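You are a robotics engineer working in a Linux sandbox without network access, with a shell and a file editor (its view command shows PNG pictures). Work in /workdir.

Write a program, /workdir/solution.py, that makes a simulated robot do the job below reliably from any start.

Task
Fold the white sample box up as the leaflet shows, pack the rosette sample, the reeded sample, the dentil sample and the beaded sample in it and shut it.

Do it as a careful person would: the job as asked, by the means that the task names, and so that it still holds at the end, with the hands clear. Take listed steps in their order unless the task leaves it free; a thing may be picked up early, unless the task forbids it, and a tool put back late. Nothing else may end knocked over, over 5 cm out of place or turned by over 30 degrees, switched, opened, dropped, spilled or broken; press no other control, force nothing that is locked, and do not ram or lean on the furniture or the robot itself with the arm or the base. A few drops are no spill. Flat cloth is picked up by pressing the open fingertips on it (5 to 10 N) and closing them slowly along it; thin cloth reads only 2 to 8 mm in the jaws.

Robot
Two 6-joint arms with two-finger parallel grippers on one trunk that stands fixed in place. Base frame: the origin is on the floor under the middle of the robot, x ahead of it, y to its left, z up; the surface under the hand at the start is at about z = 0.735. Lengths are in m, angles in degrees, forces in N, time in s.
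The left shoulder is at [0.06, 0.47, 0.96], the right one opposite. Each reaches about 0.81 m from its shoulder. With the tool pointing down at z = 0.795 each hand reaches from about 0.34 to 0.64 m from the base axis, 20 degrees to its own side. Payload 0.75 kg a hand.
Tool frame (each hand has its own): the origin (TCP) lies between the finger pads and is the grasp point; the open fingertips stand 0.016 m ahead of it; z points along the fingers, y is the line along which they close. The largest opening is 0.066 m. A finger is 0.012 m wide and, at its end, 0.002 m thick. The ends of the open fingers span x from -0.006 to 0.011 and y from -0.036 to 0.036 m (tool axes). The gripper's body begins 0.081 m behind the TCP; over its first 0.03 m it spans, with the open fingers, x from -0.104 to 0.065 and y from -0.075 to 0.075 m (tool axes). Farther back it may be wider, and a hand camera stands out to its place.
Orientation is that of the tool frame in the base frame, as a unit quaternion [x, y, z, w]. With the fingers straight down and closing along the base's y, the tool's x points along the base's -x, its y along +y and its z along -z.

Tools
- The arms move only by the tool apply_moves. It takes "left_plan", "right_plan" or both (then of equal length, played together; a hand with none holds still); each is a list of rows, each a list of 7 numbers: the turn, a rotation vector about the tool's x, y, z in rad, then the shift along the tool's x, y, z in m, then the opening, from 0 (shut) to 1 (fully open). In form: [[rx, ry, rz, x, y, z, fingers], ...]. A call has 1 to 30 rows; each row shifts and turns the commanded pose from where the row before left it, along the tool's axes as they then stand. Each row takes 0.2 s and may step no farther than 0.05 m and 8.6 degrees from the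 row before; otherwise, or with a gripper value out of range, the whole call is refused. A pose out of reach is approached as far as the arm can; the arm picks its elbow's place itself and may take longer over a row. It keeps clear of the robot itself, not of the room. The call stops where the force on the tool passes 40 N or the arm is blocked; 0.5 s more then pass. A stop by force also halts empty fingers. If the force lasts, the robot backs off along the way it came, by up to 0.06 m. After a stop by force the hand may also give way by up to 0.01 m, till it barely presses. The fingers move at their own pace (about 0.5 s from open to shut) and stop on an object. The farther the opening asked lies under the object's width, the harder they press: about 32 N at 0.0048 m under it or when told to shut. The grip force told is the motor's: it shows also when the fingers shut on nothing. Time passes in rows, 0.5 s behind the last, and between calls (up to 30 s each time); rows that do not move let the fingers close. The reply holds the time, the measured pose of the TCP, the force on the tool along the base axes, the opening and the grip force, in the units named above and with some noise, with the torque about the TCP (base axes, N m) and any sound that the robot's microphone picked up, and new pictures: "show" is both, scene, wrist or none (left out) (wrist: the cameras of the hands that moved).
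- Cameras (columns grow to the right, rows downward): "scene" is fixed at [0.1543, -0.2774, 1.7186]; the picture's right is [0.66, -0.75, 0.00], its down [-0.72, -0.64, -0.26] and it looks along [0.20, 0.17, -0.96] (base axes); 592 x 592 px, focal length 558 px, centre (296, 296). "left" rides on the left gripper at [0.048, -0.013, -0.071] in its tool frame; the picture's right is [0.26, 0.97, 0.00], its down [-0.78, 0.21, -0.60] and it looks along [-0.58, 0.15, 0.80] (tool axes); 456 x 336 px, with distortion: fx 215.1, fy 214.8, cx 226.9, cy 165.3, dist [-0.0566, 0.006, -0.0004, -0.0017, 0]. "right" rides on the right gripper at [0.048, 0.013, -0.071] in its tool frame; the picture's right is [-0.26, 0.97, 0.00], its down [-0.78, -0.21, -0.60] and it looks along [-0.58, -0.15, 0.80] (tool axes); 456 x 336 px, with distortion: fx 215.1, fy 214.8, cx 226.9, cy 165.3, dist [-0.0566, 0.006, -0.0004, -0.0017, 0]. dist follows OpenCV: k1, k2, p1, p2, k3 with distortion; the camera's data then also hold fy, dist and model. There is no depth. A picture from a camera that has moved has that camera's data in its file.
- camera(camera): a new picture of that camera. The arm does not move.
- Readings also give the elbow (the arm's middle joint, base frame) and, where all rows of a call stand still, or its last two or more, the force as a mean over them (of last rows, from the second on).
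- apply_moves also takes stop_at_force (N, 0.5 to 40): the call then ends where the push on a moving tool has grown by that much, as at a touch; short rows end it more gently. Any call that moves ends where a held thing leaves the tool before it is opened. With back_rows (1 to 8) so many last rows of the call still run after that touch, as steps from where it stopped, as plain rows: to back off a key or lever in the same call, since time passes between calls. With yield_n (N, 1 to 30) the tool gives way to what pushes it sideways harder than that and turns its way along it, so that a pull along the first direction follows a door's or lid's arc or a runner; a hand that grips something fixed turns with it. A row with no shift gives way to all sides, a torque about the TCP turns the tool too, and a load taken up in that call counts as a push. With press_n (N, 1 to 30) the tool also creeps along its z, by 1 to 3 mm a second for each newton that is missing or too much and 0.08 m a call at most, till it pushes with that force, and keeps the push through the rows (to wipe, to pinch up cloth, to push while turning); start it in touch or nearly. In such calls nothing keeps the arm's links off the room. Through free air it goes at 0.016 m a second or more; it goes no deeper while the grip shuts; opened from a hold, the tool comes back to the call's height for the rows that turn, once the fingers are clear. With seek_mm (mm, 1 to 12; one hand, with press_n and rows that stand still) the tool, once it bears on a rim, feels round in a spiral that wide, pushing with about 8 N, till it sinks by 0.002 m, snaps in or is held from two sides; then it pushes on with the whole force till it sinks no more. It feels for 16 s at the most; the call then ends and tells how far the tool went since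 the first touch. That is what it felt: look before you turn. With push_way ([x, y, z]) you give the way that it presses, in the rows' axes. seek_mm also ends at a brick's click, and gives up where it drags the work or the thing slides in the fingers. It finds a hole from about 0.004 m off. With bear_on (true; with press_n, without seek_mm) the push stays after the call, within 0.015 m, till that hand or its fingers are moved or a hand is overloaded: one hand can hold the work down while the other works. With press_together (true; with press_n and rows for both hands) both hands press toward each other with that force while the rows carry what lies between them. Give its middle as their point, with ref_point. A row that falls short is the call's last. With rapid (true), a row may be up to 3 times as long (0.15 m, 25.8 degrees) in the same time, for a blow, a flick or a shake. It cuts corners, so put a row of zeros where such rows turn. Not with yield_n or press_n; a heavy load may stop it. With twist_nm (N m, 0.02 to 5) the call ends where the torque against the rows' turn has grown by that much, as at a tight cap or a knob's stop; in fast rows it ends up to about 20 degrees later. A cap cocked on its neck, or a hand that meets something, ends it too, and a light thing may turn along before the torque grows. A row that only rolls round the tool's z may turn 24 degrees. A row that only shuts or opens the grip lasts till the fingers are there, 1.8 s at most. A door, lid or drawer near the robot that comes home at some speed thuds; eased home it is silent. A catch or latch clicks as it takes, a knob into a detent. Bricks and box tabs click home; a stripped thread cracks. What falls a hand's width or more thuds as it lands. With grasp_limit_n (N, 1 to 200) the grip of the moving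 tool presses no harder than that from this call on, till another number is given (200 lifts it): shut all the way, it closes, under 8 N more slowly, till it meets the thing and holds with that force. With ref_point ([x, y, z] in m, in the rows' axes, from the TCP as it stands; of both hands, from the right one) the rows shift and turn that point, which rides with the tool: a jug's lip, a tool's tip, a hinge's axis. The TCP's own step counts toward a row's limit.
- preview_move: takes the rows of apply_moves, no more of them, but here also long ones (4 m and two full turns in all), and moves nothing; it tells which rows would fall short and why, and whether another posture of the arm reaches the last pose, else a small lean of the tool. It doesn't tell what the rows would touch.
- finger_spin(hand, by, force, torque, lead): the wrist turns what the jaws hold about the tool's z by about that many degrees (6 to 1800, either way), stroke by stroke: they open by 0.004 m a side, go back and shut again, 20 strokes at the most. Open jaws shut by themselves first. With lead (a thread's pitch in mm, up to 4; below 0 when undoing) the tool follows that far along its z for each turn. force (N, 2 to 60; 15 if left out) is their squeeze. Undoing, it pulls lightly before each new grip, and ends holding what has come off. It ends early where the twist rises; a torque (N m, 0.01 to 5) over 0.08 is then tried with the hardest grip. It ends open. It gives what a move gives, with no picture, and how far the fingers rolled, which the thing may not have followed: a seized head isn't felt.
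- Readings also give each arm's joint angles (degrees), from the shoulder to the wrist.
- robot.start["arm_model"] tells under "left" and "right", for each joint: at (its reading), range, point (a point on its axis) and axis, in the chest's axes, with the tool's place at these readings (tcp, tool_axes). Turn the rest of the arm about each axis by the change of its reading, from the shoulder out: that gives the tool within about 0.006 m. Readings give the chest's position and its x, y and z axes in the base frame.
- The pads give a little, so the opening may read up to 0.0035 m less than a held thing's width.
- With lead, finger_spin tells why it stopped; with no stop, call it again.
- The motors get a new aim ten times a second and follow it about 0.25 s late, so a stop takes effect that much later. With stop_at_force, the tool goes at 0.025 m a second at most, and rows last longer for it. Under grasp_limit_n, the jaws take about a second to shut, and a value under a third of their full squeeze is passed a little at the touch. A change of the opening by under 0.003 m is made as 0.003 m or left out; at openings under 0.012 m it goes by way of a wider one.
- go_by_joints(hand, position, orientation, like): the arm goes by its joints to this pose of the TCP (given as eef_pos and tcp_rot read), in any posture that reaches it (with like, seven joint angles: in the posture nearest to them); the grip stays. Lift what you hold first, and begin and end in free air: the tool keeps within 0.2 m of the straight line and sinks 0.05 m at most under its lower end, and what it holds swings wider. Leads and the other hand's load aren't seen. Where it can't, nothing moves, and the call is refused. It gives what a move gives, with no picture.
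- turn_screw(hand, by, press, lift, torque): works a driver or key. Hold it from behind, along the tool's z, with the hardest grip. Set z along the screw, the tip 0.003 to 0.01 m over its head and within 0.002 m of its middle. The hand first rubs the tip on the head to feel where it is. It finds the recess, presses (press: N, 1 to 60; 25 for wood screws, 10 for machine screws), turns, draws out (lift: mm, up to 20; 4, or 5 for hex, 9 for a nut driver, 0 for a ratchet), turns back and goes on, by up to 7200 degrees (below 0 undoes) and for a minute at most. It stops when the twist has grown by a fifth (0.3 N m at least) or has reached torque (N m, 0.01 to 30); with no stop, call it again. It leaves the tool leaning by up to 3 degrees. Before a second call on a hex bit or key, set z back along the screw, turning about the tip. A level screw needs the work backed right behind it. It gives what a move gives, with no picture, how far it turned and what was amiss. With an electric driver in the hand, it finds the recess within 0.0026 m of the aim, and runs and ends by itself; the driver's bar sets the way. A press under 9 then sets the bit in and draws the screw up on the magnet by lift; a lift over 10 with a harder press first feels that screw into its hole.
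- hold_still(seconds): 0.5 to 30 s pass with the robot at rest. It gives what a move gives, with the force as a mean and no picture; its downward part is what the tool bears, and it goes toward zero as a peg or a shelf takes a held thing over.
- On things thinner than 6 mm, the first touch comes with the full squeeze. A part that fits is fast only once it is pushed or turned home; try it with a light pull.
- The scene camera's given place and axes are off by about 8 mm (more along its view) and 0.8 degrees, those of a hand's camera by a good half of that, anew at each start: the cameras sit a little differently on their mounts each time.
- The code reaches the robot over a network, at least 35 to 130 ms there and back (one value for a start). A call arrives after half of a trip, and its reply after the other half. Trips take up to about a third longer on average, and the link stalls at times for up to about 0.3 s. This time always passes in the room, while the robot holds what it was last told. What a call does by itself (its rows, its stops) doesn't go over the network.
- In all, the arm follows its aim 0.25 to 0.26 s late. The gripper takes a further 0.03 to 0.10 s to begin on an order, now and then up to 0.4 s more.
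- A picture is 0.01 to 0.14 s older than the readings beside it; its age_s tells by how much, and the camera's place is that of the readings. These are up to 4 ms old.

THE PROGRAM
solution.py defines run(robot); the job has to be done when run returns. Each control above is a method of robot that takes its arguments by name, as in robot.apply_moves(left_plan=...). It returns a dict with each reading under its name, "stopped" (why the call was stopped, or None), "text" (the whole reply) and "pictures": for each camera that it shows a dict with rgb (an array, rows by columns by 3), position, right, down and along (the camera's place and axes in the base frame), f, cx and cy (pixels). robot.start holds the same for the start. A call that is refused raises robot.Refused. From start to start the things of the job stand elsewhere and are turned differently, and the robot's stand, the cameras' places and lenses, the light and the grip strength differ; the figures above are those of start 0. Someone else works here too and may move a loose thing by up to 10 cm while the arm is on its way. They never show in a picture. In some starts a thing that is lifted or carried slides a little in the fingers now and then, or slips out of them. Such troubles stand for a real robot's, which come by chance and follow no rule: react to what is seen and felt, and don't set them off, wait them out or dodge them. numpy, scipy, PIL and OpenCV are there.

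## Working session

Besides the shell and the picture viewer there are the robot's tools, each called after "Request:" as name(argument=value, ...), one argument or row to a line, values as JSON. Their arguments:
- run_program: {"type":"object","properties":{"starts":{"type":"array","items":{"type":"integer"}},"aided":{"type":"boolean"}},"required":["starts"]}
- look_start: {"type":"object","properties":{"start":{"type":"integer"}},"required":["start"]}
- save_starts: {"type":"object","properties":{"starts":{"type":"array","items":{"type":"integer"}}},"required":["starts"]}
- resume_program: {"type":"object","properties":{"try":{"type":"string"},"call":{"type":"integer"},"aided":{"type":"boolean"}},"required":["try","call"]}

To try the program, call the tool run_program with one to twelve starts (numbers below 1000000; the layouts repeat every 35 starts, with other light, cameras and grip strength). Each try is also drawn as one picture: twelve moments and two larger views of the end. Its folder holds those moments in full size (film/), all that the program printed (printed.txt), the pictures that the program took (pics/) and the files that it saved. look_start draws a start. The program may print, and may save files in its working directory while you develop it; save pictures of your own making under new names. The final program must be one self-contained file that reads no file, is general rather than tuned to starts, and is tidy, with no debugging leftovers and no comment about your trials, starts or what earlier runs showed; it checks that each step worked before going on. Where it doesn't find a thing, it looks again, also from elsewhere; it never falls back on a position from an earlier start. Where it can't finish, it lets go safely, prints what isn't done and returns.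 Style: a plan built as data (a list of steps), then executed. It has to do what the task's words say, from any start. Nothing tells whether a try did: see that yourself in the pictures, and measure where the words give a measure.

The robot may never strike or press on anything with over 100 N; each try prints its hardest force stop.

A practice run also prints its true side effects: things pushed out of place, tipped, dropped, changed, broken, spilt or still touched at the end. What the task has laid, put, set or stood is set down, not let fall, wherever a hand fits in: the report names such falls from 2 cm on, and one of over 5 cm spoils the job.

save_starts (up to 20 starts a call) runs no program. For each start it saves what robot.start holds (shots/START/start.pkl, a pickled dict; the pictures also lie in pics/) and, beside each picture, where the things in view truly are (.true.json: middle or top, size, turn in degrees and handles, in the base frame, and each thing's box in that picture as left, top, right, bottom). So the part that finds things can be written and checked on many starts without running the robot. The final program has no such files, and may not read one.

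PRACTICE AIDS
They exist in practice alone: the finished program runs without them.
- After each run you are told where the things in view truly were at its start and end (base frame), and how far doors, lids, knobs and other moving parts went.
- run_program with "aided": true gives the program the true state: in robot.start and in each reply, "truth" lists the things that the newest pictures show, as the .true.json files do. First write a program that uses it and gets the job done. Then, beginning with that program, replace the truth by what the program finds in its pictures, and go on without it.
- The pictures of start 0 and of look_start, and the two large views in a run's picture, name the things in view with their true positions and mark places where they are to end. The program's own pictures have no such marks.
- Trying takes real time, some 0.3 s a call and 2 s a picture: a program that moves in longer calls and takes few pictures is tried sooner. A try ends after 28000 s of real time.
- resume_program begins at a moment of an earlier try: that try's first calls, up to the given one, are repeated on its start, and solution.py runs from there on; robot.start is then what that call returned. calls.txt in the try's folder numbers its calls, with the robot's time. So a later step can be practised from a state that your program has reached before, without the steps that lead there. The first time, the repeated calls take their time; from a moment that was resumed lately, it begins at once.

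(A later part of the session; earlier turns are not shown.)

```bash
cd /workdir && cat src/a_base.py src/b_box.py
```

```text
"""Fold the white sample box as the leaflet shows, pack the four samples in it and shut it.

Lengths are in metres, angles in degrees (joint vectors in radians), forces in newtons.
The box's own frame has its origin under the middle of its base, u to its right, v toward the lid
and z up. Every hinge's angle is 0 in the flat blank and 90 in the finished box.
"""
import re
from collections import namedtuple
from contextlib import contextmanager, suppress
from copy import copy
from dataclasses import dataclass, field, replace

import cv2
import numpy as np
from scipy import ndimage
from scipy.optimize import approx_fprime
from scipy.spatial import cKDTree
from scipy.spatial.transform import Rotation

TABLE = 0.735
CARD = 0.003
WALL_TOP = 0.0502
WIDEST = 0.066
UP = np.array([0.0, 0.0, 1.0])


class Trouble(Exception):
    """Something did not go as it should; the step may be tried again."""


class Slipped(Trouble):
    """What the jaws held has left them."""


# ---------------------------------------------------------------------------------- geometry

def wrap(angle):
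    return (angle + 180) % 360 - 180


def arrow(angle):
    """Unit vector in a plane."""
    return np.array([np.cos(np.radians(angle)), np.sin(np.radians(angle))])


def heading(azimuth):
    """Level unit vector."""
    return np.append(arrow(azimuth), 0)


def spin(axis, radians):
    """Rotation matrix about a unit axis."""
    x, y, z = axis
    k = np.array([[0, -z, y], [z, 0, -x], [-y, x, 0]])
    return np.eye(3) + np.sin(radians) * k + (1 - np.cos(radians)) * k @ k


def yawed(angle):
    return spin(UP, np.radians(angle))


def rotvec(matrix):
    return Rotation.from_matrix(matrix).as_rotvec()


def turned(vector):
    return Rotation.from_rotvec(vector).as_matrix()


def steps(start, end, count):
    """Even steps from start (left out) to end."""
    return np.linspace(start, end, max(1, int(count)) + 1)[1:]


def tool(jaw, lean=0.0, toward=None):
    """Axes of a tool that points down, closes along azimuth jaw and leans toward an azimuth."""
    toward = jaw if toward is None else toward
    tilt = spin(heading(toward + 90), np.radians(lean))
    return tilt @ yawed(jaw - 90) @ np.diag([-1.0, 1.0, -1.0])


def outer_finger(azimuth):
    """Which finger (+1 or -1) of a leaning() tool stands toward the azimuth."""
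    return 1 if abs(wrap(azimuth - 90)) <= 90 else -1


def leaning(azimuth, lean):
    """Axes of a tool that closes along an azimuth and leans toward it, its bracket ahead."""
    return tool(azimuth if outer_finger(azimuth) > 0 else azimuth + 180, lean, azimuth)


# ------------------------------------------------------------------------------------ motion

JOINTS = [0, 1, 3, 4, 5, 6]                                 # the readings that are real joints
SLACK = np.radians([0.13, 0.7, 0.3, 0.15, 0.3, 0.23])       # lag of each joint from friction
SLACK_GAIN = np.radians(0.065)                              # and more of it for each N m of load
DROOP = np.radians([0, 0.19, 0.15, 0.65, 0.5, 0])           # for each N m of the arm's own weight
STIFFNESS = np.array([100.0, 140, 200, 40, 80, 20])         # N m per radian
FINGERTIP, PALM = np.array([0.0035, 0.0, 0.016]), np.array([-0.02, 0.0, -0.12])


class Arm:
    """Kinematics of one arm."""

    def __init__(self, start, side):
        model, chest = start["arm_model"][side], np.array(start["chest position"])
        axes = np.array(model["axis"])[JOINTS]
        self.axes = axes / np.linalg.norm(axes, axis=1, keepdims=True)
        self.points = np.array(model["point"])[JOINTS] + chest
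        self.rest = np.radians(model["at"])[JOINTS]
        self.limits = np.radians(np.array(model["range"])[JOINTS])
        self.tcp = np.array(model["tcp"]) + chest
        self.tool = Rotation.from_matrix(np.array(model["tool_axes"]).T).as_matrix()

    def corrected(self, error):
        """The arm as it truly is, given its joints' zero errors and the shift and tilt of its foot."""
        true, tilt, foot = copy(self), turned(error[9:12]), self.points[0]
        true.rest, true.axes, true.tool = self.rest - error[:6], self.axes @ tilt.T, tilt @ self.tool
        true.points, true.tcp = ((at - foot) @ tilt.T + foot + error[6:9] for at in (self.points, self.tcp))
        return true

    def forward(self, joints):
        """Place of the TCP, axes of the tool and the Jacobian."""
        turn, shift, axes, points = np.eye(3), np.zeros(3), [], []
        for axis, point, angle in zip(self.axes, self.points, joints - self.rest):
            axes.append(turn @ axis)
            points.append(turn @ point + shift)
            own = spin(axis, angle)
            shift, turn = shift + turn @ (point - own @ point), turn @ own
        place = turn @ self.tcp + shift
        return place, turn @ self.tool, np.hstack([np.cross(axes, place - points), axes]).T

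    def inverse(self, place, axes, joints):
        """Joints near the given ones that reach a pose, or come close to it at the end of the reach."""
        weights = np.array([1, 1, 1, 0.15, 0.15, 0.15])
        for _ in range(30):
            at, frame, jacobian = self.forward(joints)
            error, jacobian = np.append(place - at, rotvec(axes @ frame.T)) * weights, jacobian * weights[:, None]
            miss = np.linalg.norm(error)
            if miss < 1e-5:
                break
            step = np.linalg.solve(jacobian.T @ jacobian + (0.2 * miss + 1e-8) * np.eye(6), jacobian.T @ error)
            joints = joints + step
        if miss > 0.03:
            raise Trouble("a place is out of reach")
        return joints

    def margin(self, joints):
        """Degrees left to the nearest joint limit."""
        return np.degrees(min((joints - self.limits[:, 0]).min(), (self.limits[:, 1] - joints).min()))


@dataclass
class Way:
    """Where a fingertip is to be: that of finger +1 or -1, or with 0 the middle between them."""
    point: np.ndarray
    axes: np.ndarray
    opening: float = 0.0
    finger: int = 0
    force: np.ndarray = field(default_factory=lambda: np.zeros(3))
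    rows: int = 0               # rows to get there in; 0 takes as many as the distance asks for
    squeeze: bool = False       # order the jaws shut, though they stand at the opening

    @property
    def tip(self):
        return FINGERTIP + [0, self.finger * self.opening / 2, 0]

    @property
    def tcp(self):
        return self.point - self.axes @ self.tip

    def shifted(self, by, **changes):
        return replace(self, point=self.point + by, **changes)

    def backed(self, distance, **changes):
        """Drawn back along the fingers."""
        return self.shifted(-self.axes[:, 2] * distance, **changes)


class Hand:
    """One arm, moved in true coordinates with its friction, sag and zero errors taken out."""

    def __init__(self, rig, side):
        self.rig, self.side = rig, side
        self.sign = 1 if side == "left" else -1
        self.arm = self.true = Arm(rig.reply, side)         # as it is read, and as it is
        self.mount = np.zeros(6)                            # shift and turn of the camera from its told place
        self.sag = np.zeros(6)
        self.tip, self.order = FINGERTIP, 1.0
        self.parked = self.fell_short = False
        self.resync()

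    def reading(self, name):
        return self.rig.reply[f"{self.side}_{name}"]

    @property
    def opening(self):
        return self.reading("opening")

    def joints(self):
        """The read joint angles, refined by the finer reading of the TCP."""
        joints = np.radians(self.reading("joint angles"))[JOINTS]
        place, _, jacobian = self.arm.forward(joints)
        linear = jacobian[:3]
        miss = np.array(self.reading("eef_pos")) - place
        return joints + linear.T @ np.linalg.solve(linear @ linear.T + 0.01 * np.eye(3), miss)

    def pose(self, joints):
        return self.true.forward(joints)[:2]

    def fingertip(self, joints=None):
        place, axes = self.pose(self.joints() if joints is None else joints)
        return place + axes @ self.tip

    def aimed(self):
        """The present aim, as a way without force."""
        place, axes = self.pose(self.aim)
        return Way(place + axes @ FINGERTIP, axes, self.order * WIDEST)

    def resync(self):
        """Take the measured pose as the commanded one, as the robot does at a stop."""
        self.aim = self.joints()
        self.sent = self.arm.forward(self.aim)[:2]
        self.drift, self.extra, self.force = np.zeros(6), np.zeros(6), np.zeros(3)

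    def follow(self, place, axes, joints):
        joints = self.true.inverse(place, axes, joints)
        if self.arm.margin(joints) < -20:
            raise Trouble("a place lies beyond the joints' limits")
        return joints

    def posture(self, way):
        """Joints that reach a way with the elbow up and the wrist not flipped."""
        reach = way.tcp - self.arm.points[1]
        swing = np.arctan2(reach[1], reach[0])
        roll = np.arctan2(-way.axes[1, 0], -way.axes[0, 0]) - swing
        seed = np.array([-swing * self.sign, 0.5, 1.0, 0, 1.4, roll * self.sign])
        joints = np.radians(wrap(np.degrees(self.true.inverse(way.tcp, way.axes, seed))))
        if joints[4] < 0:
            joints[3:] = joints[3] + np.pi, -joints[4], joints[5] + np.pi
        return self.follow(way.tcp, way.axes, np.radians(wrap(np.degrees(joints))))

    def margin(self, ways):
        """Degrees left to the joints' limits along a path; negative where it can't be followed."""
        try:
            path = [self.posture(ways[0])]
            for way in ways[1:]:
                path.append(self.follow(way.tcp, way.axes, path[-1]))
        except Trouble:
            return -20.0
        return min(self.arm.margin(joints) - 2000 * np.linalg.norm(self.pose(joints)[0] - way.tcp)
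                   for joints, way in zip(path, ways))

    def rows_to(self, joints, order, force):
        """Rows that bring the joints to an aim and make the fingertip push with a force."""
        joints = np.clip(joints, *(self.arm.limits + [0.02, -0.02]).T)
        self.drift = np.clip(self.drift + (joints - self.aim) / np.radians(0.04), -1, 1)
        self.aim, self.order, self.force, self.parked = joints, order, force, False
        _, axes, jacobian = self.arm.forward(joints)
        push, load = (jacobian.T @ np.append(f, np.cross(axes @ at, f)) for f, at in ((force, self.tip), (-UP * 9, PALM)))
        load[1] += 4 * np.sin(joints[1] + 0.2)
        command = (joints + (SLACK + SLACK_GAIN * np.abs(load)) * self.drift - DROOP * load - self.sag
                   + self.extra + push / STIFFNESS)
        (start, frame), self.sent = self.sent, self.arm.forward(command)[:2]
        shift, turn = self.sent[0] - start, rotvec(frame.T @ self.sent[1])
        count = int(max(np.linalg.norm(shift) / 0.049, np.degrees(np.linalg.norm(turn)) / 8.5)) + 1
        return [[*(turn / count).tolist(), *((frame @ turned(turn * i / count)).T @ shift / count).tolist(),
                 float(np.clip(order, 0, 1))] for i in range(count)]

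    def rows_along(self, way, stride=0.02):
        """Rows that take the fingertip straight to a way."""
        self.tip = way.tip
        start, frame = self.fingertip(self.aim), self.pose(self.aim)[1]
        turn, order, force = rotvec(frame.T @ way.axes), self.order, self.force
        count = way.rows or np.ceil(max(np.linalg.norm(way.point - start) / stride,
                                        np.degrees(np.linalg.norm(turn)) / 6))
        rows = []
        for t in steps(0, 1, count):
            axes = frame @ turned(turn * t)
            joints = self.follow(start + (way.point - start) * t - axes @ way.tip, axes, self.aim)
            shut = way.squeeze or not way.opening
            rows += self.rows_to(joints, 0 if shut else order + (way.opening / WIDEST - order) * t,
                                 force + (way.force - force) * t)
        return rows

    def move(self, *ways, stride=0.02, free=False, **options):
        """Go through ways. After a move in free air the arm's sag is measured anew."""
        if free:
            self.extra = np.zeros(6)
        with self.rig.planning(self):
            rows = [row for way in ways for row in self.rows_along(way, stride)]
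        self.rig.play({self: rows}, **options)
        if free:
            self.learn_sag()

    def learn_sag(self):
        error = self.joints() - self.aim
        if np.abs(error).max() < np.radians(1.2):
            self.sag = self.sag + 0.2 * error

    def settle(self, within=0.0012):
        """Nudge the joints till the fingertip is where it should be; one that turns back stays short."""
        for _ in range(4):
            if np.linalg.norm(self.fingertip() - self.fingertip(self.aim)) < within:
                return
            error = self.aim - self.joints()
            off = np.abs(error) > np.radians([0.05, 0.06, 0.07, 0.12, 0.12, 0.5])
            self.extra = self.extra + error * off * np.where(np.sign(error) * self.drift > 0.5, 1, -0.5)
            self.drift = np.where(off, np.sign(error), self.drift)
            self.rig.play({self: self.rows_to(self.aim, self.order, self.force)})

    def travel(self, way, height=0.11, **options):
        """Draw back to a height over the table, cross over and come down along the fingers."""
        def raised(low):
            return low.backed(max(0, TABLE + height - low.point[2]) / max(0.5, -low.axes[2, 2]), rows=0)

        self.lift()
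        self.extra = np.zeros(6)
        with self.rig.planning(self):
            rows = self.rows_along(raised(self.aimed()), 0.03)
            top, start, order = raised(way), self.aim, self.order
            end = self.posture(top)
            count = max(np.degrees(np.abs(end - start).max()) / 7,
                        np.linalg.norm(top.point - self.fingertip(start)) / 0.035) + 1
            for t in steps(0, 1, count):
                rows += self.rows_to(start + (end - start) * t, order + (way.opening / WIDEST - order) * t,
                                     np.zeros(3))
            rows += self.rows_along(replace(way, rows=0), 0.025)
        self.rig.play({self: rows}, **options)
        self.learn_sag()

    def approach(self, way, over=0.03, **options):
        """Travel to a way near a surface, slowly at the end, and settle there."""
        self.travel(way.shifted(UP * over), **options)
        self.move(way, stride=0.008, free=True)
        self.settle()

    def press(self, point, axes, force):
        """Set the shut fingertips on a point and bear down on it."""
        way = Way(point, axes, rows=3)
        self.travel(way.shifted(UP * 0.03))
        self.move(way.shifted(UP * 0.006, rows=0), stride=0.008, free=True)
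        self.settle(0.002)
        self.move(way, replace(way, force=-UP * force))

    @property
    def pressing(self):
        return self.force[2] < -4

    def lift(self, height=0.02):
        """Come off what the hand bears on, in one row so as not to drag it."""
        if self.pressing:
            way = self.aimed()
            outward = (way.point - self.arm.points[1]) * [1, 1, 0]
            self.move(way.shifted(UP * height + outward / np.linalg.norm(outward) * 0.006, rows=1))

    @property
    def rest(self):
        return Way(np.array([0.33, 0.3 * self.sign, TABLE + 0.19]), tool(90), WIDEST)

    def park(self, height=0.11):
        if not self.parked:
            self.travel(self.rest, height)
            self.parked = True
        if self.fell_short:
            self.start()

    def start(self):
        """Go to rest by the joints, from when on the commanded pose is known exactly."""
        joints = self.posture(self.rest)
        place, axes, _ = self.arm.forward(joints)
        self.rig.take(self.rig.robot.go_by_joints(
            hand=self.side, position=place.tolist(), orientation=Rotation.from_matrix(axes).as_quat().tolist(),
            like=np.insert(np.degrees(joints), 2, 0).tolist()))
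        self.drift, self.aim, self.sent = np.sign(joints - self.aim), joints, (place, axes)
        self.parked, self.fell_short = True, False


class Rig:
    """The link to the robot, with its latest reply."""

    def __init__(self, robot):
        self.robot, self.reply = robot, robot.start
        self.clicks = 0
        self.left, self.right = Hand(self, "left"), Hand(self, "right")

    def other(self, hand):
        return self.right if hand is self.left else self.left

    @contextmanager
    def planning(self, *hands):
        """Leave the hands as they were if their rows can't be planned."""
        before = [dict(vars(hand)) for hand in hands]
        try:
            yield
        except Trouble:
            for hand, state in zip(hands, before):
                vars(hand).update(state)
            raise

    def take(self, reply):
        self.reply = reply
        self.clicks += sum(line.count("click") for line in re.findall(r"heard:.*", reply["text"]))

    def wait(self, seconds):
        self.take(self.robot.hold_still(seconds=seconds))

    def play(self, plans, **options):
        """Play rows for one hand or both; a stop raises Trouble."""
        total, done = max(len(rows) for rows in plans.values()), 0
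        for rows in plans.values():
            rows += [[0.0] * 6 + rows[-1][6:]] * (total - len(rows))
        while done < total:
            part = {f"{hand.side}_plan": rows[done:done + 30] for hand, rows in plans.items()}
            self.take(self.robot.apply_moves(**part, **options))
            done += 30
            for hand in plans:
                hand.fell_short |= f"{hand.side} hand out of reach" in self.reply["text"]
            if self.reply["stopped"]:
                for hand in (self.left, self.right):
                    hand.resync()
                row = int((re.findall(r"row (\d+)", self.reply["stopped"]) or [1])[0])
                for hand in plans:
                    hand.order = part[f"{hand.side}_plan"][row - 1][6]
                raise (Slipped if "held thing" in self.reply["stopped"] else Trouble)(self.reply["stopped"])

    def together(self, left_ways, right_ways):
        with self.planning(self.left, self.right):
            plans = {hand: [row for way in ways for row in hand.rows_along(way)]
                     for hand, ways in ((self.left, left_ways), (self.right, right_ways))}
        self.play(plans)


# -------------------------------------------------------------------------------- the things

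TRAY, TRAY_FLOOR = np.array([0.21, 0.20, 0.012]), 0.004
BLOCK, DISC = np.array([0.056, 0.036, 0.018]), np.array([0.044, 0.044, 0.017])

# A tint is the log of green over red and of blue over red, against the table's. A slot is a place (u, v).
Sample = namedtuple("Sample", "size rounded tint slot")
SAMPLES = {
    "rosette": Sample(DISC, True, (0.23, 0.58), (0.020, -0.029)),
    "reeded": Sample(BLOCK, False, (-0.05, 0.22), (-0.005, 0.029)),
    "dentil": Sample(BLOCK, False, (0.05, -0.17), (0.047, 0.029)),
    "beaded": Sample(BLOCK, False, (0.28, 0.72), (-0.046, -0.024)),
}

SIDE, EAR, FRONT, BACK, LID, WING, FLAP = 0.0916, 0.068, -0.0715, 0.0717, 0.1184, 0.087, 0.252
FOLD, INNER = -0.1187, -0.1252      # the two hinges along the top of the front wall
SIDES = {1: "right", -1: "left"}

Panel = namedtuple("Panel", "parent outward hinge outline")


def cut_blank():
    """The panels of the flat blank: which way and how far out each hinge lies, and the outline."""
    def whole(*half):
        return np.vstack([half, np.array(half)[::-1] * [-1, 1]])

    panels = {
        "base": Panel(None, None, None, whole((0.0917, -0.0725), (0.0917, 0.0727))),
        "front wall": Panel("base", (0, -1), -FRONT, whole((0.0917, -0.1197), (0.0917, -0.0705))),
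        "wall top": Panel("front wall", (0, -1), -FOLD, whole((0.0888, -0.1264), (0.0888, -0.1175))),
        "inner wall": Panel("wall top", (0, -1), -INNER, whole(
            (0.0332, -0.1707), (0.0342, -0.1737), (0.067, -0.1737), (0.068, -0.1707), (0.0863, -0.1707),
            (0.0888, -0.124))),
        "back wall": Panel("base", (0, 1), BACK, whole((0.0917, 0.0707), (0.0917, 0.1192))),
        "lid": Panel("back wall", (0, 1), LID, whole((0.0879, 0.1172), (0.0879, 0.253))),
        "lid flap": Panel("lid", (0, 1), FLAP, whole((0.0825, 0.251), (0.0712, 0.2911))),
    }
    for sign, side in SIDES.items():
        def half(*corners):
            return (np.array(corners) * [sign, 1])[::sign]

        panels[f"{side} side"] = Panel("base", (sign, 0), SIDE, half(
            (0.0905, -0.069), (0.1388, -0.069), (0.1388, 0.069), (0.0905, 0.069)))
        panels[f"{side} front ear"] = Panel(f"{side} side", (0, -1), EAR, half(
            (0.0949, -0.067), (0.0949, -0.1283), (0.1269, -0.1283), (0.137, -0.108), (0.137, -0.067)))
        panels[f"{side} back ear"] = Panel(f"{side} side", (0, 1), EAR, half(
            (0.0949, 0.067), (0.137, 0.067), (0.137, 0.103), (0.1269, 0.1231), (0.0949, 0.1231)))
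        panels[f"{side} lid wing"] = Panel("lid", (sign, 0), WING, half(
            (0.086, 0.1247), (0.0955, 0.1272), (0.1031, 0.1322), (0.1105, 0.1406), (0.1172, 0.1507),
            (0.1263, 0.1679), (0.1263, 0.2307), (0.086, 0.2462)))
    return panels


def dotted(outline, gap=0.003):
    """Points along an outline, each with the way that the outline runs there."""
    points, ways = [], []
    for start, end in zip(outline, np.roll(outline, -1, axis=0)):
        length = np.linalg.norm(end - start)
        count = int(np.ceil(length / gap))
        points.append(start + np.outer((np.arange(count) + 0.5) / count, end - start))
        ways.append(np.tile((end - start) / length, (count, 1)))
    return np.vstack(points), np.vstack(ways)


PANELS = cut_blank()
DOTS = [dotted(panel.outline) for panel in PANELS.values()]
RIM, RIM_WAY = (np.vstack(part) for part in zip(*DOTS))
RIM_PANEL = np.concatenate([np.full(len(points), i) for i, (points, _) in enumerate(DOTS)])


@dataclass(frozen=True)
class Box:
    """Where the box stands and how far each of its hinges is folded."""
    x: float = 0.0
    y: float = 0.0
    yaw: float = 0.0
    angles: dict = field(default_factory=dict)

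    def __getitem__(self, hinge):
        return self.angles.get(hinge, 0.0)

    def folded(self, angles):
        return replace(self, angles={**self.angles, **angles})

    def placed(self, pose):
        return Box(*pose, self.angles)

    @property
    def pose(self):
        return np.array([self.x, self.y, self.yaw])

    def way(self, u, v, z=0.0):
        """A direction of the box's frame, in the base frame."""
        return yawed(self.yaw) @ [u, v, z]

    def at(self, u, v, z=0.0):
        return np.array([self.x, self.y, TABLE]) + self.way(u, v, z)

    def frames(self):
        """For each panel the turn and shift that take its middle plane from the blank to its place."""
        frames = {"base": (yawed(self.yaw), self.at(0, 0, CARD / 2))}
        for name, panel in list(PANELS.items())[1:]:
            (turn, shift), outward = frames[panel.parent], np.append(panel.outward, 0)
            own = spin((outward[1], -outward[0], 0), np.radians(self[name]))
            frames[name] = turn @ own, shift + turn @ (outward - own @ outward) * panel.hinge
        return frames

    def rim(self, eye):
        """Points round each panel's face that is turned toward an eye, and the way the rim runs."""
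        turns, shifts = (np.array(part) for part in zip(*self.frames().values()))
        facing = np.sign(((eye - shifts) * turns[:, :, 2]).sum(axis=1))
        shifts = shifts + turns[:, :, 2] * facing[:, None] * CARD / 2
        flat = turns[RIM_PANEL, :, :2]
        return (np.einsum("nij,nj->ni", flat, RIM) + shifts[RIM_PANEL],
                np.einsum("nij,nj->ni", flat, RIM_WAY) * facing[RIM_PANEL, None])
```

```bash
cd /workdir && cat src/e_job.py
```

```text
# ------------------------------------------------------------------------------ looking, moving

# Where the box stands for each part of the work: x, y, yaw.
FOR_LEFT_SIDE = (0.318, 0.04, -90.0)
FOR_SIDES = (0.318, -0.03, -90.0)
FOR_FRONT = (0.355, -0.01, 0.0)
FOR_LID = (0.35, -0.06, 0.0)
ASIDE = (0.40, -0.50)               # where the tray waits meanwhile

CAMERA, GAZE = np.array([0.048, 0.0, -0.071]), np.array([-0.37, 0.0, 0.929])     # in the tool's axes
HAND_CORNERS = np.array([(x, y * side, z) for side in (1, -1) for x, y, z in (
    (0, 0.036, 0.016), (0, 0.075, -0.081), (-0.104, 0.025, -0.085), (-0.104, 0.025, -0.135), (0.065, 0.03, -0.06))])
Hold = namedtuple("Hold", "u v force z lean bracket", defaults=(CARD, 22, 0))


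def stance(point, axes, distance):
    """The way from which a hand's camera sees a point clear of the fingers."""
    return Way(point + axes @ (FINGERTIP - CAMERA - GAZE * distance), axes, WIDEST)


def in_free_air(way):
    """Whether the whole hand stays above the robot's own platform and short of the leaflet."""
    x, _, z = (way.tcp + HAND_CORNERS @ way.axes.T).T
    return z.min() > TABLE + 0.115 and x.min() > 0.17 and x.max() < 0.61


class Bench:
    """What the robot knows of the things on the table, and how it looks at them and shifts them."""

    def __init__(self, robot):
        self.rig = Rig(robot)
        self.left, self.right = self.rig.left, self.rig.right
        self.calibration = Calibration([self.left, self.right])
        self.box, self.hold = Box(), None
        self.tray = self.tray_home = None

    @property
    def headroom(self):
        """Height over the table at which the fingers pass over the box."""
        return 0.21 if self.box["back wall"] > 10 and self.box["lid"] < 75 else 0.11

    def park(self):
        for hand in sorted((self.left, self.right), key=lambda hand: hand.pressing):
            hand.park(self.headroom)

    def scene(self):
        return View(self.rig.robot.camera(camera="scene")["pictures"]["scene"])

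    def picture(self, hand, way=None):
        if way:
            hand.travel(way, self.headroom)
        self.rig.wait(0.5)
        return View(self.rig.robot.camera(camera=hand.side)["pictures"][hand.side], hand)

    def view_of(self, hand, point, distance=0.33, leans=(33, 42, 52)):
        """A picture of a point, taken from the hand's own side."""
        ways = [stance(point, tool(90, lean, toward * hand.sign), distance) for lean in leans for toward in (50, 90)]
        return self.picture(hand, next((way for way in ways if hand.margin([way]) > 3), ways[-1]))

    def calibrate(self, count):
        """Take pictures of the flat blank from postures of all sorts, and fit the arms to them."""
        calibration, kept = self.calibration, len(self.calibration.shots)
        calibration.begin(self.box)
        for hand in (self.left, self.right):
            self.park()
            for way in self.postures(hand, count):
                if calibration.add(self.picture(hand, way)):
                    box, misfits = calibration.solve()
            if sum(shot[0].hand is hand for shot in calibration.shots[kept:]) < count // 2:
                misfits = np.full(kept + 1, np.inf)
                break
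        self.park()
        if np.percentile(misfits[kept:], 80) > 40:
            del calibration.shots[kept:], calibration.poses[-1]
            raise Trouble("the pictures of the blank don't agree")
        self.box = box

    def postures(self, hand, count):
        """Ways to look at the blank that differ as much as they can, in a short round."""
        ways = [stance(self.box.at(0, v), tool(jaw, lean, toward * hand.sign), distance)
                for jaw in range(0, 360, 45) for v, distance in ((-0.03, 0.25), (0.14, 0.25), (0.06, 0.42))
                for lean, toward in ((0, 0), (35, 90), (52, 70), (45, 120), (30, 0), (30, 180), (25, -70))]
        ways = [way for way in ways if in_free_air(way) and way.point[1] * -hand.sign < 0.2 and hand.margin([way]) > 6]
        if len(ways) < 3:
            raise Trouble("the blank is out of the hand's sight")
        joints = np.array([hand.posture(way) for way in ways]) * [3, 3, 2, 1.5, 1.5, 0.8]
        gaps = np.linalg.norm(joints[:, None] - joints, axis=2)
        chosen = [gaps.sum(axis=1).argmin()]
        while len(chosen) < min(count, len(ways)):
            chosen.append(gaps[chosen].min(axis=0).argmax())
        tour = [chosen.pop(0)]
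        while chosen:
            tour.append(chosen.pop(gaps[tour[-1], chosen].argmin()))
        return [ways[i] for i in tour]

    def find_blank(self):
        box, score = search_box(self.scene(), Box(0.40, 0.10), (0.27, 180), (0.015, 6))
        if score < 0.3:
            box, score = search_box(self.view_of(self.left, np.array([0.36, 0.12, TABLE]), 0.45),
                                    Box(0.40, 0.10), (0.27, 180), (0.015, 6))
        if score < 0.3:
            raise Trouble("the blank is not to be seen")
        self.box = box

    def read_box(self, view, doubtful):
        """Fit the box to a picture; the doubtful hinges may stand at any angle in their ranges."""
        def fitted(box):
            box = fit_box(view, box).box
            for hinge, (low, high) in doubtful.items():
                box = scan_hinge(view, box, hinge, np.arange(low, high + 1, 3))
            return fit_box(view, box, list(doubtful), reach=5)

        fit = fitted(self.box)
        if fit.matched < 100 or fit.agreement < 0.8:
            moved = search_box(view, self.box, (0.14, 40), (0.01, 5))[0]
            fit = max(fit, fitted(moved), key=lambda fit: fit.matched * fit.agreement)
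        return fit

    def look(self, hand, v=0.05, doubtful=None, z=0.0):
        """Bring the box's pose and its doubtful hinges up to date; look from elsewhere if need be."""
        for shift, distance in ((0, 0.33), (0.06, 0.42), (-0.05, 0.36)):
            before = self.box
            fit = self.read_box(self.view_of(hand, before.at(0, v + shift, z), distance), doubtful or {})
            if fit.matched >= 60 and fit.agreement >= 0.65:
                self.box = fit.box
                if np.linalg.norm(fit.box.at(0, v) - before.at(0, v)) < 0.05:
                    return self.box
        self.park()
        box, score = search_box(self.scene(), self.box, (0.2, 90), (0.012, 6))
        if score > 0.3:
            self.box = box
        raise Trouble("the box is not where it was")

    def stage(self, station, worker, hold=None):
        """Have the box at a station, with the other hand holding it down or out of the way."""
        helper = self.rig.other(worker)
        if hold and hold == self.hold and helper.pressing:
            return
        if hold:
            self.park()
        else:
            helper.park(self.headroom)
        for _ in range(7):
            off = self.look(helper if hold else worker).pose - station
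            if np.abs(off[:2]).max() < 0.014 and abs(wrap(off[2])) < 7:
                break
            self.park()
            (self.carry if max(self.box["left side"], self.box["right side"]) > 75 else self.slide)(station)
            self.park()
        else:
            raise Trouble("the box can't be brought to its place")
        if hold:
            toward = 90 * helper.sign
            helper.press(self.box.at(hold.u, hold.v, hold.z), tool(90 + hold.bracket, hold.lean, toward), hold.force)
            self.hold = hold

    @staticmethod
    def drag(hand, start, end, axes):
        hand.press(start, axes, 6)
        hand.move(Way(end, axes, force=-UP * 6), stride=0.012)
        hand.lift()

    def slide(self, station):
        """Slide the flat blank under one fingertip, or turn it under two."""
        middle, goal = (box.at(0, 0.058, CARD) for box in (self.box, Box(*station)))
        turn = wrap(station[2] - self.box.yaw)
        if abs(turn) < 6 or np.linalg.norm(goal - middle) > 0.05:
            hand = self.left if middle[1] > -0.03 else self.right
            self.drag(hand, middle, goal, tool(90, 20, 110 * hand.sign))
            turn = 0
        else:
            sweep = np.clip(turn * 1.2, -80, 80)
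            times = steps(0, 1, max(abs(sweep) / 5, np.linalg.norm(goal - middle) / 0.008))
            paths = [[Way(middle + (goal - middle) * t + hand.sign * 0.085 * heading(90 + sweep * (t - 0.5)),
                          tool(90, 20, 110 * hand.sign), force=-UP * 6, rows=1) for t in (0, *times)]
                     for hand in (self.left, self.right)]
            for hand, path in zip((self.left, self.right), paths):
                hand.press(path[0].point, path[0].axes, 6)
            self.rig.together(*paths)
            self.left.lift()
            self.right.lift()
            turn = sweep / 1.2
        yaw = self.box.yaw + turn
        self.box = self.box.placed((*(goal - 0.058 * heading(yaw + 90))[:2], yaw))

    def carry(self, station):
        """Take the box by a standing side and slide it over the table."""
        change = np.append(station[:2] - self.box.pose[:2], wrap(station[2] - self.box.yaw))
        times = steps(0, 1, max(3, abs(change[2]) / 5, np.linalg.norm(change[:2]) / 0.007))
        boxes = [self.box.placed(self.box.pose + change * [min(1, t / 0.6), min(1, t / 0.6), t]) for t in (0, *times)]
        options = [(hand, [Way(box.at(sign * 0.0925, v, 0.028), tool(box.yaw + jaw), rows=1) for box in boxes])
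                   for hand in (self.right, self.left) for sign, side in SIDES.items()
                   for v in (0, -0.03, 0.03) for jaw in (0, 180) if self.box[f"{side} side"] > 75]
        hand, path = max(options, key=lambda option: min(15, option[0].margin(option[1][::3] + option[1][-1:])))
        self.grip(hand, path[0], 0.03, 0.035, 10)
        hand.move(*path[1:])
        hand.settle(0.0015)
        self.box = boxes[-1]
        self.let_go(hand, path[-1], 0.016, 0.04)

    def grip(self, hand, way, opening, back, force, width=CARD):
        """Come along the fingers to a way and shut them on what is there."""
        ready = replace(way, opening=opening, rows=0)
        hand.travel(ready.backed(back), self.headroom, grasp_limit_n=force)
        hand.move(ready, stride=0.011, free=True)
        hand.settle(0.0015)
        hand.move(replace(way, rows=1))
        if hand.reading("finger_force") < 3:
            self.rig.wait(1)
        self.check_grip(hand, width)

    @staticmethod
    def check_grip(hand, width=CARD):
        if not max(0.0008, width - 0.005) < hand.opening < width + 0.004:
            raise Slipped(f"the jaws read {hand.opening * 1000:.0f} mm in place of {width * 1000:.0f}")

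    @staticmethod
    def let_go(hand, way, opening, back):
        hand.extra = np.zeros(6)
        with suppress(Slipped):
            hand.move(replace(way, opening=opening, squeeze=False, rows=2))
        hand.move(way.backed(back, opening=opening, squeeze=False, rows=3))

    def look_for_tray(self):
        if self.tray is None:
            self.tray = find_tray(self.scene(), (0.42, -0.2), 0.22)[0]
        for distance, span in ((0.33, 0.15), (0.45, 0.28), (0.33, 0.15)):
            pose, score = find_tray(self.view_of(self.right, np.append(self.tray[:2], TABLE), distance), self.tray, span)
            if score > 0.5:
                near, self.tray = np.linalg.norm(pose[:2] - self.tray[:2]) < 0.06, pose
                if near:
                    return pose
        self.tray = None
        raise Trouble("the tray is not to be seen")

    def move_tray(self, goal):
        """Draw the tray along with a fingertip set in its middle."""
        for _ in range(3):
            pose = self.look_for_tray()
            if np.linalg.norm(pose[:2] - goal[:2]) < 0.015:
                return
            self.tray = np.append(goal[:2], pose[2])
            self.drag(self.right, *(np.append(end[:2], TABLE + TRAY_FLOOR) for end in (pose, goal)), tool(120))
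        raise Trouble("the tray doesn't follow the finger")
```

```bash
cd /workdir && cat src/f_fold.py
```

```text
# -------------------------------------------------------------------------------------- the job

BESIDE_FRONT = Hold(-0.038, 0.005, 12, lean=28, bracket=180)


def on_lid(wall, lid, along, off=0.0):
    """Point (v, z) so far along the lid from its hinge and so far off its middle plane, inward."""
    return (np.array([BACK, CARD / 2]) + (LID - BACK) * arrow(wall)
            + along * arrow(wall + lid) + off * arrow(wall + lid + 90))


def on_flap(wall, lid, flap, along, off=0.0):
    total = wall + lid + flap
    return on_lid(wall, lid, FLAP - LID) + along * arrow(total) + off * arrow(total + 90)


def on_inner_wall(wall, curl, along):
    """Point (v, z) on the outer face of the inner wall as it curls over, and which way that wall points."""
    front = 180 - wall
    top = front - min(90, max(0, curl - 18) / 2 * (1 + max(0, curl - 120) / 540))
    hinge = np.array([FRONT, CARD / 2]) + (FRONT - FOLD) * arrow(front) + (FOLD - INNER) * arrow(top)
    return hinge + along * arrow(front - curl) + CARD / 2 * arrow(front - curl + 90), front - curl


def between(keys, count):
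    """Even steps from each row of keys to the next; count tells how many for a pair."""
    keys = np.array(keys, float)
    return [[start + (end - start) * t for t in steps(0, 1, count(start, end))] for start, end in zip(keys, keys[1:])]


class Job(Bench):
    """The steps of the job. Each looks first, does what is left to do and checks it."""

    def survey(self):
        self.left.start()
        self.right.start()
        self.find_blank()
        self.calibrate(6)

    def clear_bench(self):
        self.left.park()
        if self.tray_home is None:
            self.tray_home = self.look_for_tray()
        self.move_tray(ASIDE)

    def lay_blank(self):
        self.stage(FOR_LEFT_SIDE, self.left)
        self.calibrate(6)

    def pinch_up(self, hand, hinge, edge, outward, width):
        """Start a flat panel's fold: one finger stands behind its crease, the other lifts its edge."""
        azimuth = self.box.yaw + outward
        out, inner = heading(azimuth), -outer_finger(azimuth)
        wide = width + 0.014
        level = np.degrees(0.0021 / wide)
        way = Way(self.box.at(*edge, CARD) - out * (width + 0.008), leaning(azimuth, level), wide, inner)
        hand.travel(way.shifted(UP * 0.03), grasp_limit_n=14)
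        hand.move(way.shifted(UP * 0.005), stride=0.008, free=True)
        hand.settle(0.001)
        hand.move(replace(way, rows=3), replace(way, force=-UP * 4, rows=2))
        way = way.shifted(out * 0.006, opening=width + 0.002, force=-UP * 4, rows=4)
        hand.move(way)
        way = replace(way, force=-UP * 10, rows=2)
        hand.move(way)
        way = replace(way, squeeze=True, rows=4)
        hand.move(way)
        with suppress(Trouble):
            hand.move(*(replace(way, axes=leaning(azimuth, lean), rows=1) for lean in steps(level, -42, 18)))
            hand.order = hand.opening / WIDEST
            hand.move(replace(way, axes=leaning(azimuth, -42), opening=hand.opening + 0.004,
                              force=np.zeros(3), squeeze=False, rows=2))
        hand.order = hand.opening / WIDEST
        free = hand.aimed()
        hand.move(free.shifted(UP * 0.004, rows=2), free.shifted(UP * 0.04 - out * 0.01, axes=leaning(azimuth, -28), rows=4))
        self.box = self.box.folded({hinge: 18})

    def start_fold(self, station, hand, hinge, edge, outward, width):
        """Pinch a panel up till its edge stands high enough for a finger to get under it."""
        self.stage(station, hand)
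        for _ in range(4):
            if self.look(hand, edge[1] * 0.7, {hinge: (0, 60)})[hinge] > 9:
                return
            self.pinch_up(hand, hinge, edge, outward, width)
        raise Trouble(f"the {hinge} stays flat")

    def start_side(self, sign):
        station, hand = (FOR_SIDES, self.right) if sign > 0 else (FOR_LEFT_SIDE, self.left)
        self.start_fold(station, hand, f"{SIDES[sign]} side", (sign * 0.139, 0), 90 - 90 * sign, 0.048)

    @staticmethod
    def sweep(hand, crease, outward, top, seconds):
        """Get a finger under a started panel and sweep it well past its place, since card springs back."""
        out, toward = heading(outward), 90 * hand.sign

        def way(angle, radius=0.038, push=0.0):
            radial, normal = (arrow(a) @ [out, UP] for a in (angle, angle + 90))
            return Way(crease + radial * radius - normal * CARD / 2, leaning(toward, 44), 0.02, outer_finger(toward),
                       normal * push, 1)

        hand.approach(way(0, 0.06).shifted(UP * 0.008, rows=0), 0.026)
        hand.move(way(0, 0.04).shifted(UP * 0.0055, rows=4))
        hand.move(*(way(angle, push=2.5) for angle in np.linspace(16, top, top // 6 + 1)))
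        hand.settle(0.0015)
        hand.rig.wait(seconds)
        hand.extra = np.zeros(6)
        hand.move(*(way(angle) for angle in steps(top, top / 2, 7)), replace(way(top / 2, 0.068), rows=3))

    def fold_side(self, sign):
        hand, hinge = self.right if sign > 0 else self.left, f"{SIDES[sign]} side"
        self.stage(FOR_SIDES, hand, Hold(0, 0, 9))
        box = self.look(hand, 0, {hinge: (0, 100)})
        self.sweep(hand, box.at(sign * SIDE, 0, CARD / 2), box.yaw + 90 - 90 * sign, 144, 12)
        self.box = box.folded({hinge: 88})
        angle = self.look(hand, 0, {hinge: (0, 110)})[hinge]
        if angle < 80:
            raise Trouble(f"the {hinge} stands at {angle:.0f} degrees")
        self.box = self.box.folded({f"{SIDES[sign]} {end} ear": -8 for end in ("front", "back")})

    def roll_panel(self, hand, way, start, top, force, back=0.04, seconds=12):
        """Take a free panel by its faces, swing it round its crease, hold it there and ease it back."""
        self.grip(hand, way(start), 0.04, back, force)
        hand.move(*(way(angle) for angle in steps(start, top, (top - start) / 6.3)))
        self.check_grip(hand)
        self.rig.wait(seconds)
        hand.move(*(way(angle) for angle in steps(top, 0.6 * top, 8)))
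        self.check_grip(hand)
        self.let_go(hand, way(0.6 * top), 0.016, back + 0.005)

    def fold_ear(self, sign, end):
        hand, hinge = self.left if end > 0 else self.right, f"{SIDES[sign]} {'back' if end > 0 else 'front'} ear"
        self.stage(FOR_FRONT, hand, Hold(0, -0.145 if end > 0 else 0.15, 8))
        box = self.look(hand, 0.07 * end)

        def way(angle, jaw):
            azimuth = box.yaw + end * (90 + sign * angle)
            return Way(box.at(sign * SIDE, end * EAR, 0.031) + heading(azimuth) * 0.036, tool(azimuth + jaw), rows=1)

        jaw = max((90, -90), key=lambda jaw: min(20, hand.margin([way(a, jaw) for a in range(-10, 147, 12)])) - jaw / 90)
        self.roll_panel(hand, lambda angle: way(angle, jaw), box[hinge], 146, 8, 0.035)
        self.box = box.folded({hinge: 87})

    def start_front(self):
        self.start_fold(FOR_FRONT, self.right, "inner wall", (0, -0.170), -90, 0.045)

    def break_front(self):
        """Loosen the creases along the front wall's top; stiff, they would push the ears in and not bend."""
        hand = self.right
        self.stage(FOR_FRONT, hand, Hold(0, -0.084, 12, lean=35))
        box = self.look(hand, -0.05)
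        self.sweep(hand, box.at(0, FOLD - 0.005, 0.004), box.yaw - 90, 120, 8)
        self.box = box.folded({"wall top": 35, "inner wall": 33})
        if self.look(hand, -0.05, {"inner wall": (-30, 75)})["inner wall"] < 10:
            raise Trouble("the inner wall has stayed flat")

    def roll_front(self):
        """One finger rolls the inner wall up and over the ears; the other comes to back the front wall."""
        hand, u = self.right, 0.032
        self.stage(FOR_FRONT, hand, BESIDE_FRONT)
        box = self.look(hand, -0.05)
        toward = box.yaw - 90
        outer = outer_finger(toward)

        def way(wall, curl):
            (tip, points), lean, opening = on_inner_wall(wall, curl, 0.03), 45, 0
            tip = tip - 0.002 * arrow(lean) * np.clip(points / 90, 0, 1)
            if points < 70:
                normal = arrow(270 - wall)
                span = tip - (np.array([FRONT, CARD / 2]) + 0.024 * arrow(180 - wall) + CARD / 2 * normal)
                lean = np.clip(np.degrees(np.arctan2(span[1], span[0])), 0, 45)
                opening = min(span @ normal / (arrow(lean) @ normal), (70 - points) * 0.001)
            return Way(box.at(u, *tip), leaning(toward, lean), opening, -outer, box.way(0, *arrow(points + 90)) * -2, 1)

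        hand.travel(replace(way(0, 35), force=np.zeros(3)), grasp_limit_n=30)
        hand.settle(0.002)
        keys = [(0, 35), (3, 72), (28, 85), (60, 95), (88, 105), (90, 135), (90, 160)]
        for part in between(keys, lambda start, end: 12):
            hand.move(*(way(*key) for key in part))
        self.box = box.folded({"front wall": 90, "wall top": 90, "inner wall": 90,
                               **{f"{side} front ear": 90 for side in SIDES.values()}})
        astride = Way(box.at(u, FRONT - CARD / 2, 0.022), leaning(toward, 0), 0.026, outer, rows=2)
        hand.move(astride, grasp_limit_n=200)
        low = astride.shifted(-UP * 0.013, force=-UP * 3, rows=5)
        hand.move(low)
        hand.move(replace(low, opening=0.018, force=np.zeros(3), rows=2),
                  replace(low, opening=0.0095, force=np.zeros(3), squeeze=True, rows=4))
        self.rig.wait(3)
        self.check_grip(hand, 0.0095)
        self.let_go(hand, Way(box.at(u, -0.068, 0.01), astride.axes), 0.03, 0.06)

    def lock_front(self):
        """Press the top of the double wall till its tabs click into the base."""
        hand = self.right
        self.stage(FOR_FRONT, hand, BESIDE_FRONT)
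        for u in (0.0, 0.05, -0.02):
            if self.rig.clicks >= 2:
                break
            hand.press(self.box.at(u, -0.0665, 0.0515), tool(self.box.yaw + 180), 10)
            hand.lift()
        if self.look(hand, 0.05, {"front wall": (0, 99)})["front wall"] < 80 or self.rig.clicks < 2:
            raise Trouble("the tabs have not clicked home")
        self.box = self.box.folded({"front wall": 90})

    def start_flap(self):
        self.start_fold(FOR_LID, self.left, "lid flap", (0, 0.290), 90, 0.038)

    def under_lid(self, tip, lean, push, wall_and_lid):
        """Shut fingers that push the lid from behind, at a point (v, z)."""
        return Way(self.box.at(0, *tip), leaning(self.box.yaw + 90, lean), rows=1,
                   force=self.box.way(0, *arrow(wall_and_lid + 90)) * push)

    def raise_back(self):
        """Get under the flap and lift the lid till the back wall is upright; it sinks half way back."""
        hand = self.left
        self.stage(FOR_LID, hand, Hold(0, -0.01, 10))
        box = self.look(hand, 0.15)

        def way(wall, lid, flap, lean, depth, push=1.5):
            tip = on_flap(wall, lid, flap, 0.038, -0.0035) - depth * arrow(max(wall + lid + flap, 108 - lean))
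            return self.under_lid(np.maximum(tip, [0, 0.004]), lean, push, wall + lid)

        hand.approach(replace(self.under_lid((0.302, 0.007), 45, 0, 0), rows=0), 0.027, grasp_limit_n=30)
        hand.move(replace(self.under_lid((0.285, 0.004), 45, 0, 0), rows=4))
        keys = [(0, 0, 18, 45, 0.006), (2, 2, 22, 45, 0.014), (8, 5, 24, 55, 0.024), (20, 7, 24, 62, 0.026),
                (50, 8, 22, 62, 0.024), (88, 9, 22, 55, 0.022)]
        self.box = box.folded({"back wall": 43, "lid flap": 22})
        for part in between(keys, lambda start, end: max(5, (end - start)[:2].sum() / 2)):
            hand.move(*(way(*key) for key in part))
        self.rig.wait(10)
        hand.move(*(way(*key, push=0) for key in between([keys[-1], (35, 0, 18, 62, 0.02)], lambda *_: 16)[0]))
        hand.move(hand.aimed().backed(0.05))
        if self.look_at_lid()["back wall"] < 30:
            raise Trouble("the back wall has stayed down")

    def look_at_lid(self, *doubtful):
        ranges = {"back wall": (0, 70), "lid flap": (-25, 95), **{hinge: (0, 105) for hinge in doubtful}}
        return self.look(self.left, 0.15, ranges, z=0.08)

    def fold_wing(self, sign):
        hand, hinge = self.left, f"{SIDES[sign]} lid wing"
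        self.stage(FOR_LID, hand, Hold(0, -0.01, 10))
        for top in (162, 166, None):
            box = self.look_at_lid(hinge)
            if box[hinge] > 85:
                return
            if not top:
                raise Trouble(f"the {hinge} stands at {box[hinge]:.0f} degrees")
            slope = box["back wall"] + box["lid"]
            along, inward, outward = box.way(0, *arrow(slope)), box.way(0, *arrow(slope + 90)), box.way(sign, 0)
            crease = box.at(sign * WING, *on_lid(box["back wall"], box["lid"], 0.221 - LID))

            def way(angle, jaw):
                radial, normal = (arrow(a) @ [outward, inward] for a in (angle, angle + 90))
                fingers = -(arrow(8) @ [along, radial])
                return Way(crease + radial * 0.037, np.column_stack([np.cross(normal * jaw, fingers), normal * jaw, fingers]), rows=1)

            jaw = max((1, -1), key=lambda jaw: hand.margin([way(angle, jaw) for angle in range(0, top + 1, 11)]))
            self.roll_panel(hand, lambda angle: way(angle, jaw), box[hinge], top, 30)
            self.box = box.folded({hinge: 88})

    def fold_flap(self):
        """The flap is left short of square, so that it will press on the front wall and hold the lid."""
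        hand = self.left
        self.stage(FOR_LID, hand, Hold(0, -0.01, 10))
        for top in (101, 104, None):
            box = self.look_at_lid()
            start = box["lid flap"]
            if start > 52:
                return
            if not top:
                raise Trouble(f"the lid flap stands at {start:.0f} degrees")

            def way(flap):
                wall = box["back wall"] - 10 * np.clip((flap - start) / (top - start), 0, 1)
                return Way(box.at(0, *on_flap(wall, box["lid"], flap, 0.024)),
                           leaning(box.yaw + 90, 90 - wall - box["lid"] - flap), rows=1)

            self.roll_panel(hand, way, start, top, 10, seconds=8)
            self.box = box.folded({"lid flap": 59, "back wall": box["back wall"] - 7})

    def look_for_sample(self, name):
        """Find a sample on the tray or near it, then look at it from straight above."""
        tray, box = np.append(self.tray[:2], TABLE), self.box.at(0, 0)
        for point, distance in ((tray, 0.3), (tray, 0.42), ((tray + box) / 2, 0.4), (box - [0, 0.12, 0], 0.36)):
            view = self.view_of(self.right, point, distance, (22, 33, 42))
            pose, score = find_sample(view, name, point, 0.2)
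            if score > 0.45:
                above = stance(np.append(pose[:2], TABLE), tool(90, 22, 0), 0.23)
                pose, score = find_sample(self.picture(self.right, above), name, pose, 0.03)
                if score > 0.55:
                    return pose
        raise Trouble(f"the {name} sample is not to be seen")

    def pack(self, name):
        hand, kind = self.right, SAMPLES[name]
        self.stage(FOR_LID, hand)
        width, height = kind.size[1], 0.004
        slot = Way(self.box.at(*kind.slot, CARD + height), tool(self.box.yaw + 180))
        pose = self.look_for_sample(name)
        jaw = 150 if kind.rounded else 135 + wrap(2 * (pose[2] + 90 - 135)) / 2
        way = Way(np.append(pose[:2], TABLE + TRAY_FLOOR + height), tool(jaw))
        self.grip(hand, way, width + 0.02, 0.035, 20, width)
        low = way.shifted(UP * 0.026)
        near = slot.shifted(self.box.way(0, -0.14 - kind.slot[1], 0.027))
        hand.move(low, near, stride=0.03, free=True)
        self.check_grip(hand, width)
        hand.move(near.shifted(UP * 0.035), slot.shifted(UP * 0.062), free=True)
        hand.settle()
        self.check_grip(hand, width)
        hand.move(slot.shifted(UP * 0.006), stride=0.012, free=True)
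        hand.settle()
        hand.move(replace(slot, rows=3), replace(slot, force=-UP * 2, rows=2))
        self.check_grip(hand, width)
        self.let_go(hand, slot, width + 0.008, 0.065)

    def on_top(self, wall, lid, push=2.0, off=0.0):
        """One finger on the lid; as that comes down, the other one moves to stand behind the back wall."""
        total = wall + lid
        lean, opening = np.interp(total, [25, 50, 100, 125], [66, 62, 52, 45]), 0
        tip = on_lid(wall, lid, 0.05, -CARD / 2 - off) + 0.002 * arrow(-lean) * np.clip((170 - total) / 80, 0, 1)
        if total > 118:
            behind = BACK + 0.0025 - tip[0]
            lean = min(lean, np.degrees(np.arctan2(tip[1] - 0.032, behind)))
            opening = min(behind / arrow(lean)[0], (total - 118) * 0.0022)
        return replace(self.under_lid(tip, lean, push, total), opening=opening, finger=-outer_finger(self.box.yaw + 90))

    def lower_lid(self, *keys, push=2.0, stride=2.5):
        for part in between(keys, lambda start, end: (end - start).sum() / stride):
            self.left.move(*(self.on_top(*key, push) for key in part))

    def shut(self):
        left, right = self.left, self.right
        self.stage(FOR_LID, left, Hold(0, -0.070, 8, WALL_TOP, 50))
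        wall = self.look_at_lid()["back wall"] - 3
        box = self.box

        def scoop(wall, lid, lean):
            tip = on_lid(wall, lid, 0.135, -0.0035) - 0.02 * arrow(max(wall + lid, 108 - lean))
            return self.under_lid(tip, lean, 1.5, wall + lid)

        first = replace(scoop(wall, 0, 60), force=np.zeros(3), rows=0)
        left.travel(first.shifted(box.way(0, 0.06)), self.headroom, grasp_limit_n=200)
        left.move(first, stride=0.012, free=True)
        left.settle(0.002)
        left.move(*(scoop(*key) for key in between([(wall, 0, 60), (55, 3, 62)], lambda a, b: (b - a)[0] / 2)[0]),
                  replace(self.on_top(55, 3), rows=6))
        self.lower_lid((55, 3), (70, 4), (89, 15), (89, 40), (89, 60))
        axes = leaning(box.yaw - 90, 45)

        def tuck(lid, flap, push=3.0):
            return Way(box.at(0, *on_flap(90, lid, flap, 0.03, -0.0035)), axes, rows=1,
                       force=box.way(0, *arrow(lid - 90)) * push)

        right.lift(0.01)
        right.move(Way(box.at(0, -0.11, 0.066), axes, rows=3), Way(box.at(0, -0.115, 0.095), axes, rows=3))
        self.lower_lid((89, 60), (89, 68))
        right.move(replace(tuck(68, 38, 0), rows=4), free=True)
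        right.settle(0.0015)
        right.move(*(tuck(np.interp(flap, [60, 104], [68, 73]), flap, np.interp(flap, [50, 70], [0, 3]))
                     for flap in steps(38, 104, 15)))
        self.rig.together([self.on_top(89, lid) for lid in steps(68, 79, 8)],
                          [tuck(73, 104).shifted(-UP * z) for z in steps(0, 0.002, 8)])
        right.move(Way(box.at(0, -0.075, 0.06), axes, rows=3), Way(box.at(0, -0.12, 0.09), axes, rows=3))
        self.lower_lid((89, 79), (90, 89), push=4, stride=1)
        self.rig.wait(12)
        left.move(self.on_top(90, 89, 0, 0.004).shifted(box.way(0, 0.004), rows=2))
        left.move(left.aimed().shifted(UP * 0.05))
        self.box = box.folded({"back wall": 89, "lid": 92, "lid flap": 88})
        self.park()
        self.rig.wait(5)
        if self.look(right, 0, {"lid": (30, 96)}, z=0.04)["lid"] < 84:
            raise Trouble("the lid has sprung open")

    def push_box_away(self):
        """Push the shut box along by its front till the tray's place is free."""
        hand = self.right
        self.left.park()
        for _ in range(3):
            box = self.look(hand, 0, z=0.04)
            way = self.tray_home[1] + 0.16 - box.at(0, FRONT)[1]
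            if way < 0.01:
                return
            start = Way(box.at(0, FRONT - 0.014, 0.02), tool(box.yaw + 180, 35, box.yaw - 90), WIDEST)
            hand.approach(start)
            hand.move(start.shifted(box.way(0, way + 0.008)), stride=0.01)
            self.box = box.placed(box.pose + box.way(0, way))
        raise Trouble("the box is in the tray's way")

    def return_tray(self):
        self.move_tray(self.tray_home)

    def recover(self):
        """Open on whatever is held, draw back along the fingers and park."""
        for hand in sorted((self.left, self.right), key=lambda hand: hand.pressing):
            with suppress(Trouble, self.rig.robot.Refused):
                if not hand.parked and not hand.pressing and hand.opening > 0.0008:
                    self.let_go(hand, hand.aimed(), min(WIDEST, hand.opening + 0.012), 0.02)
            with suppress(Trouble, self.rig.robot.Refused):
                hand.park(self.headroom)


Step = namedtuple("Step", "name action arguments", defaults=((),))

PLAN = [
    Step("find the blank and calibrate the arms", Job.survey),
    Step("draw the tray aside", Job.clear_bench),
    Step("lay the blank between the arms", Job.lay_blank),
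    Step("start the left side", Job.start_side, (-1,)),
    Step("start the right side", Job.start_side, (1,)),
    Step("fold up the left side", Job.fold_side, (-1,)),
    Step("fold up the right side", Job.fold_side, (1,)),
    Step("fold in the right front ear", Job.fold_ear, (1, -1)),
    Step("fold in the left front ear", Job.fold_ear, (-1, -1)),
    Step("fold in the right back ear", Job.fold_ear, (1, 1)),
    Step("fold in the left back ear", Job.fold_ear, (-1, 1)),
    Step("start the front wall", Job.start_front),
    Step("loosen the front wall's creases", Job.break_front),
    Step("roll the front wall up and over", Job.roll_front),
    Step("lock the front wall's tabs", Job.lock_front),
    Step("get at the lid's edge", Job.start_flap),
    Step("raise the back wall", Job.raise_back),
    Step("fold the right wing", Job.fold_wing, (1,)),
    Step("fold the left wing", Job.fold_wing, (-1,)),
    Step("fold the lid's flap", Job.fold_flap),
    *(Step(f"pack the {name} sample", Job.pack, (name,)) for name in SAMPLES),
    Step("shut the box", Job.shut),
    Step("make room for the tray", Job.push_box_away),
    Step("put the tray back", Job.return_tray),
]


def attempt(job, step, tries=3):
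    for _ in range(tries):
        try:
            step.action(job, *step.arguments)
            return True
        except (Trouble, job.rig.robot.Refused) as trouble:
            print(f"{step.name}: {trouble}")
            job.recover()
    return False


def run(robot):
    job = Job(robot)
    for number, step in enumerate(PLAN):
        if not attempt(job, step):
            print("Not done:", "; ".join(step.name for step in PLAN[number:]))
            return
    job.park()
    print("The box is folded, packed and shut.")
```

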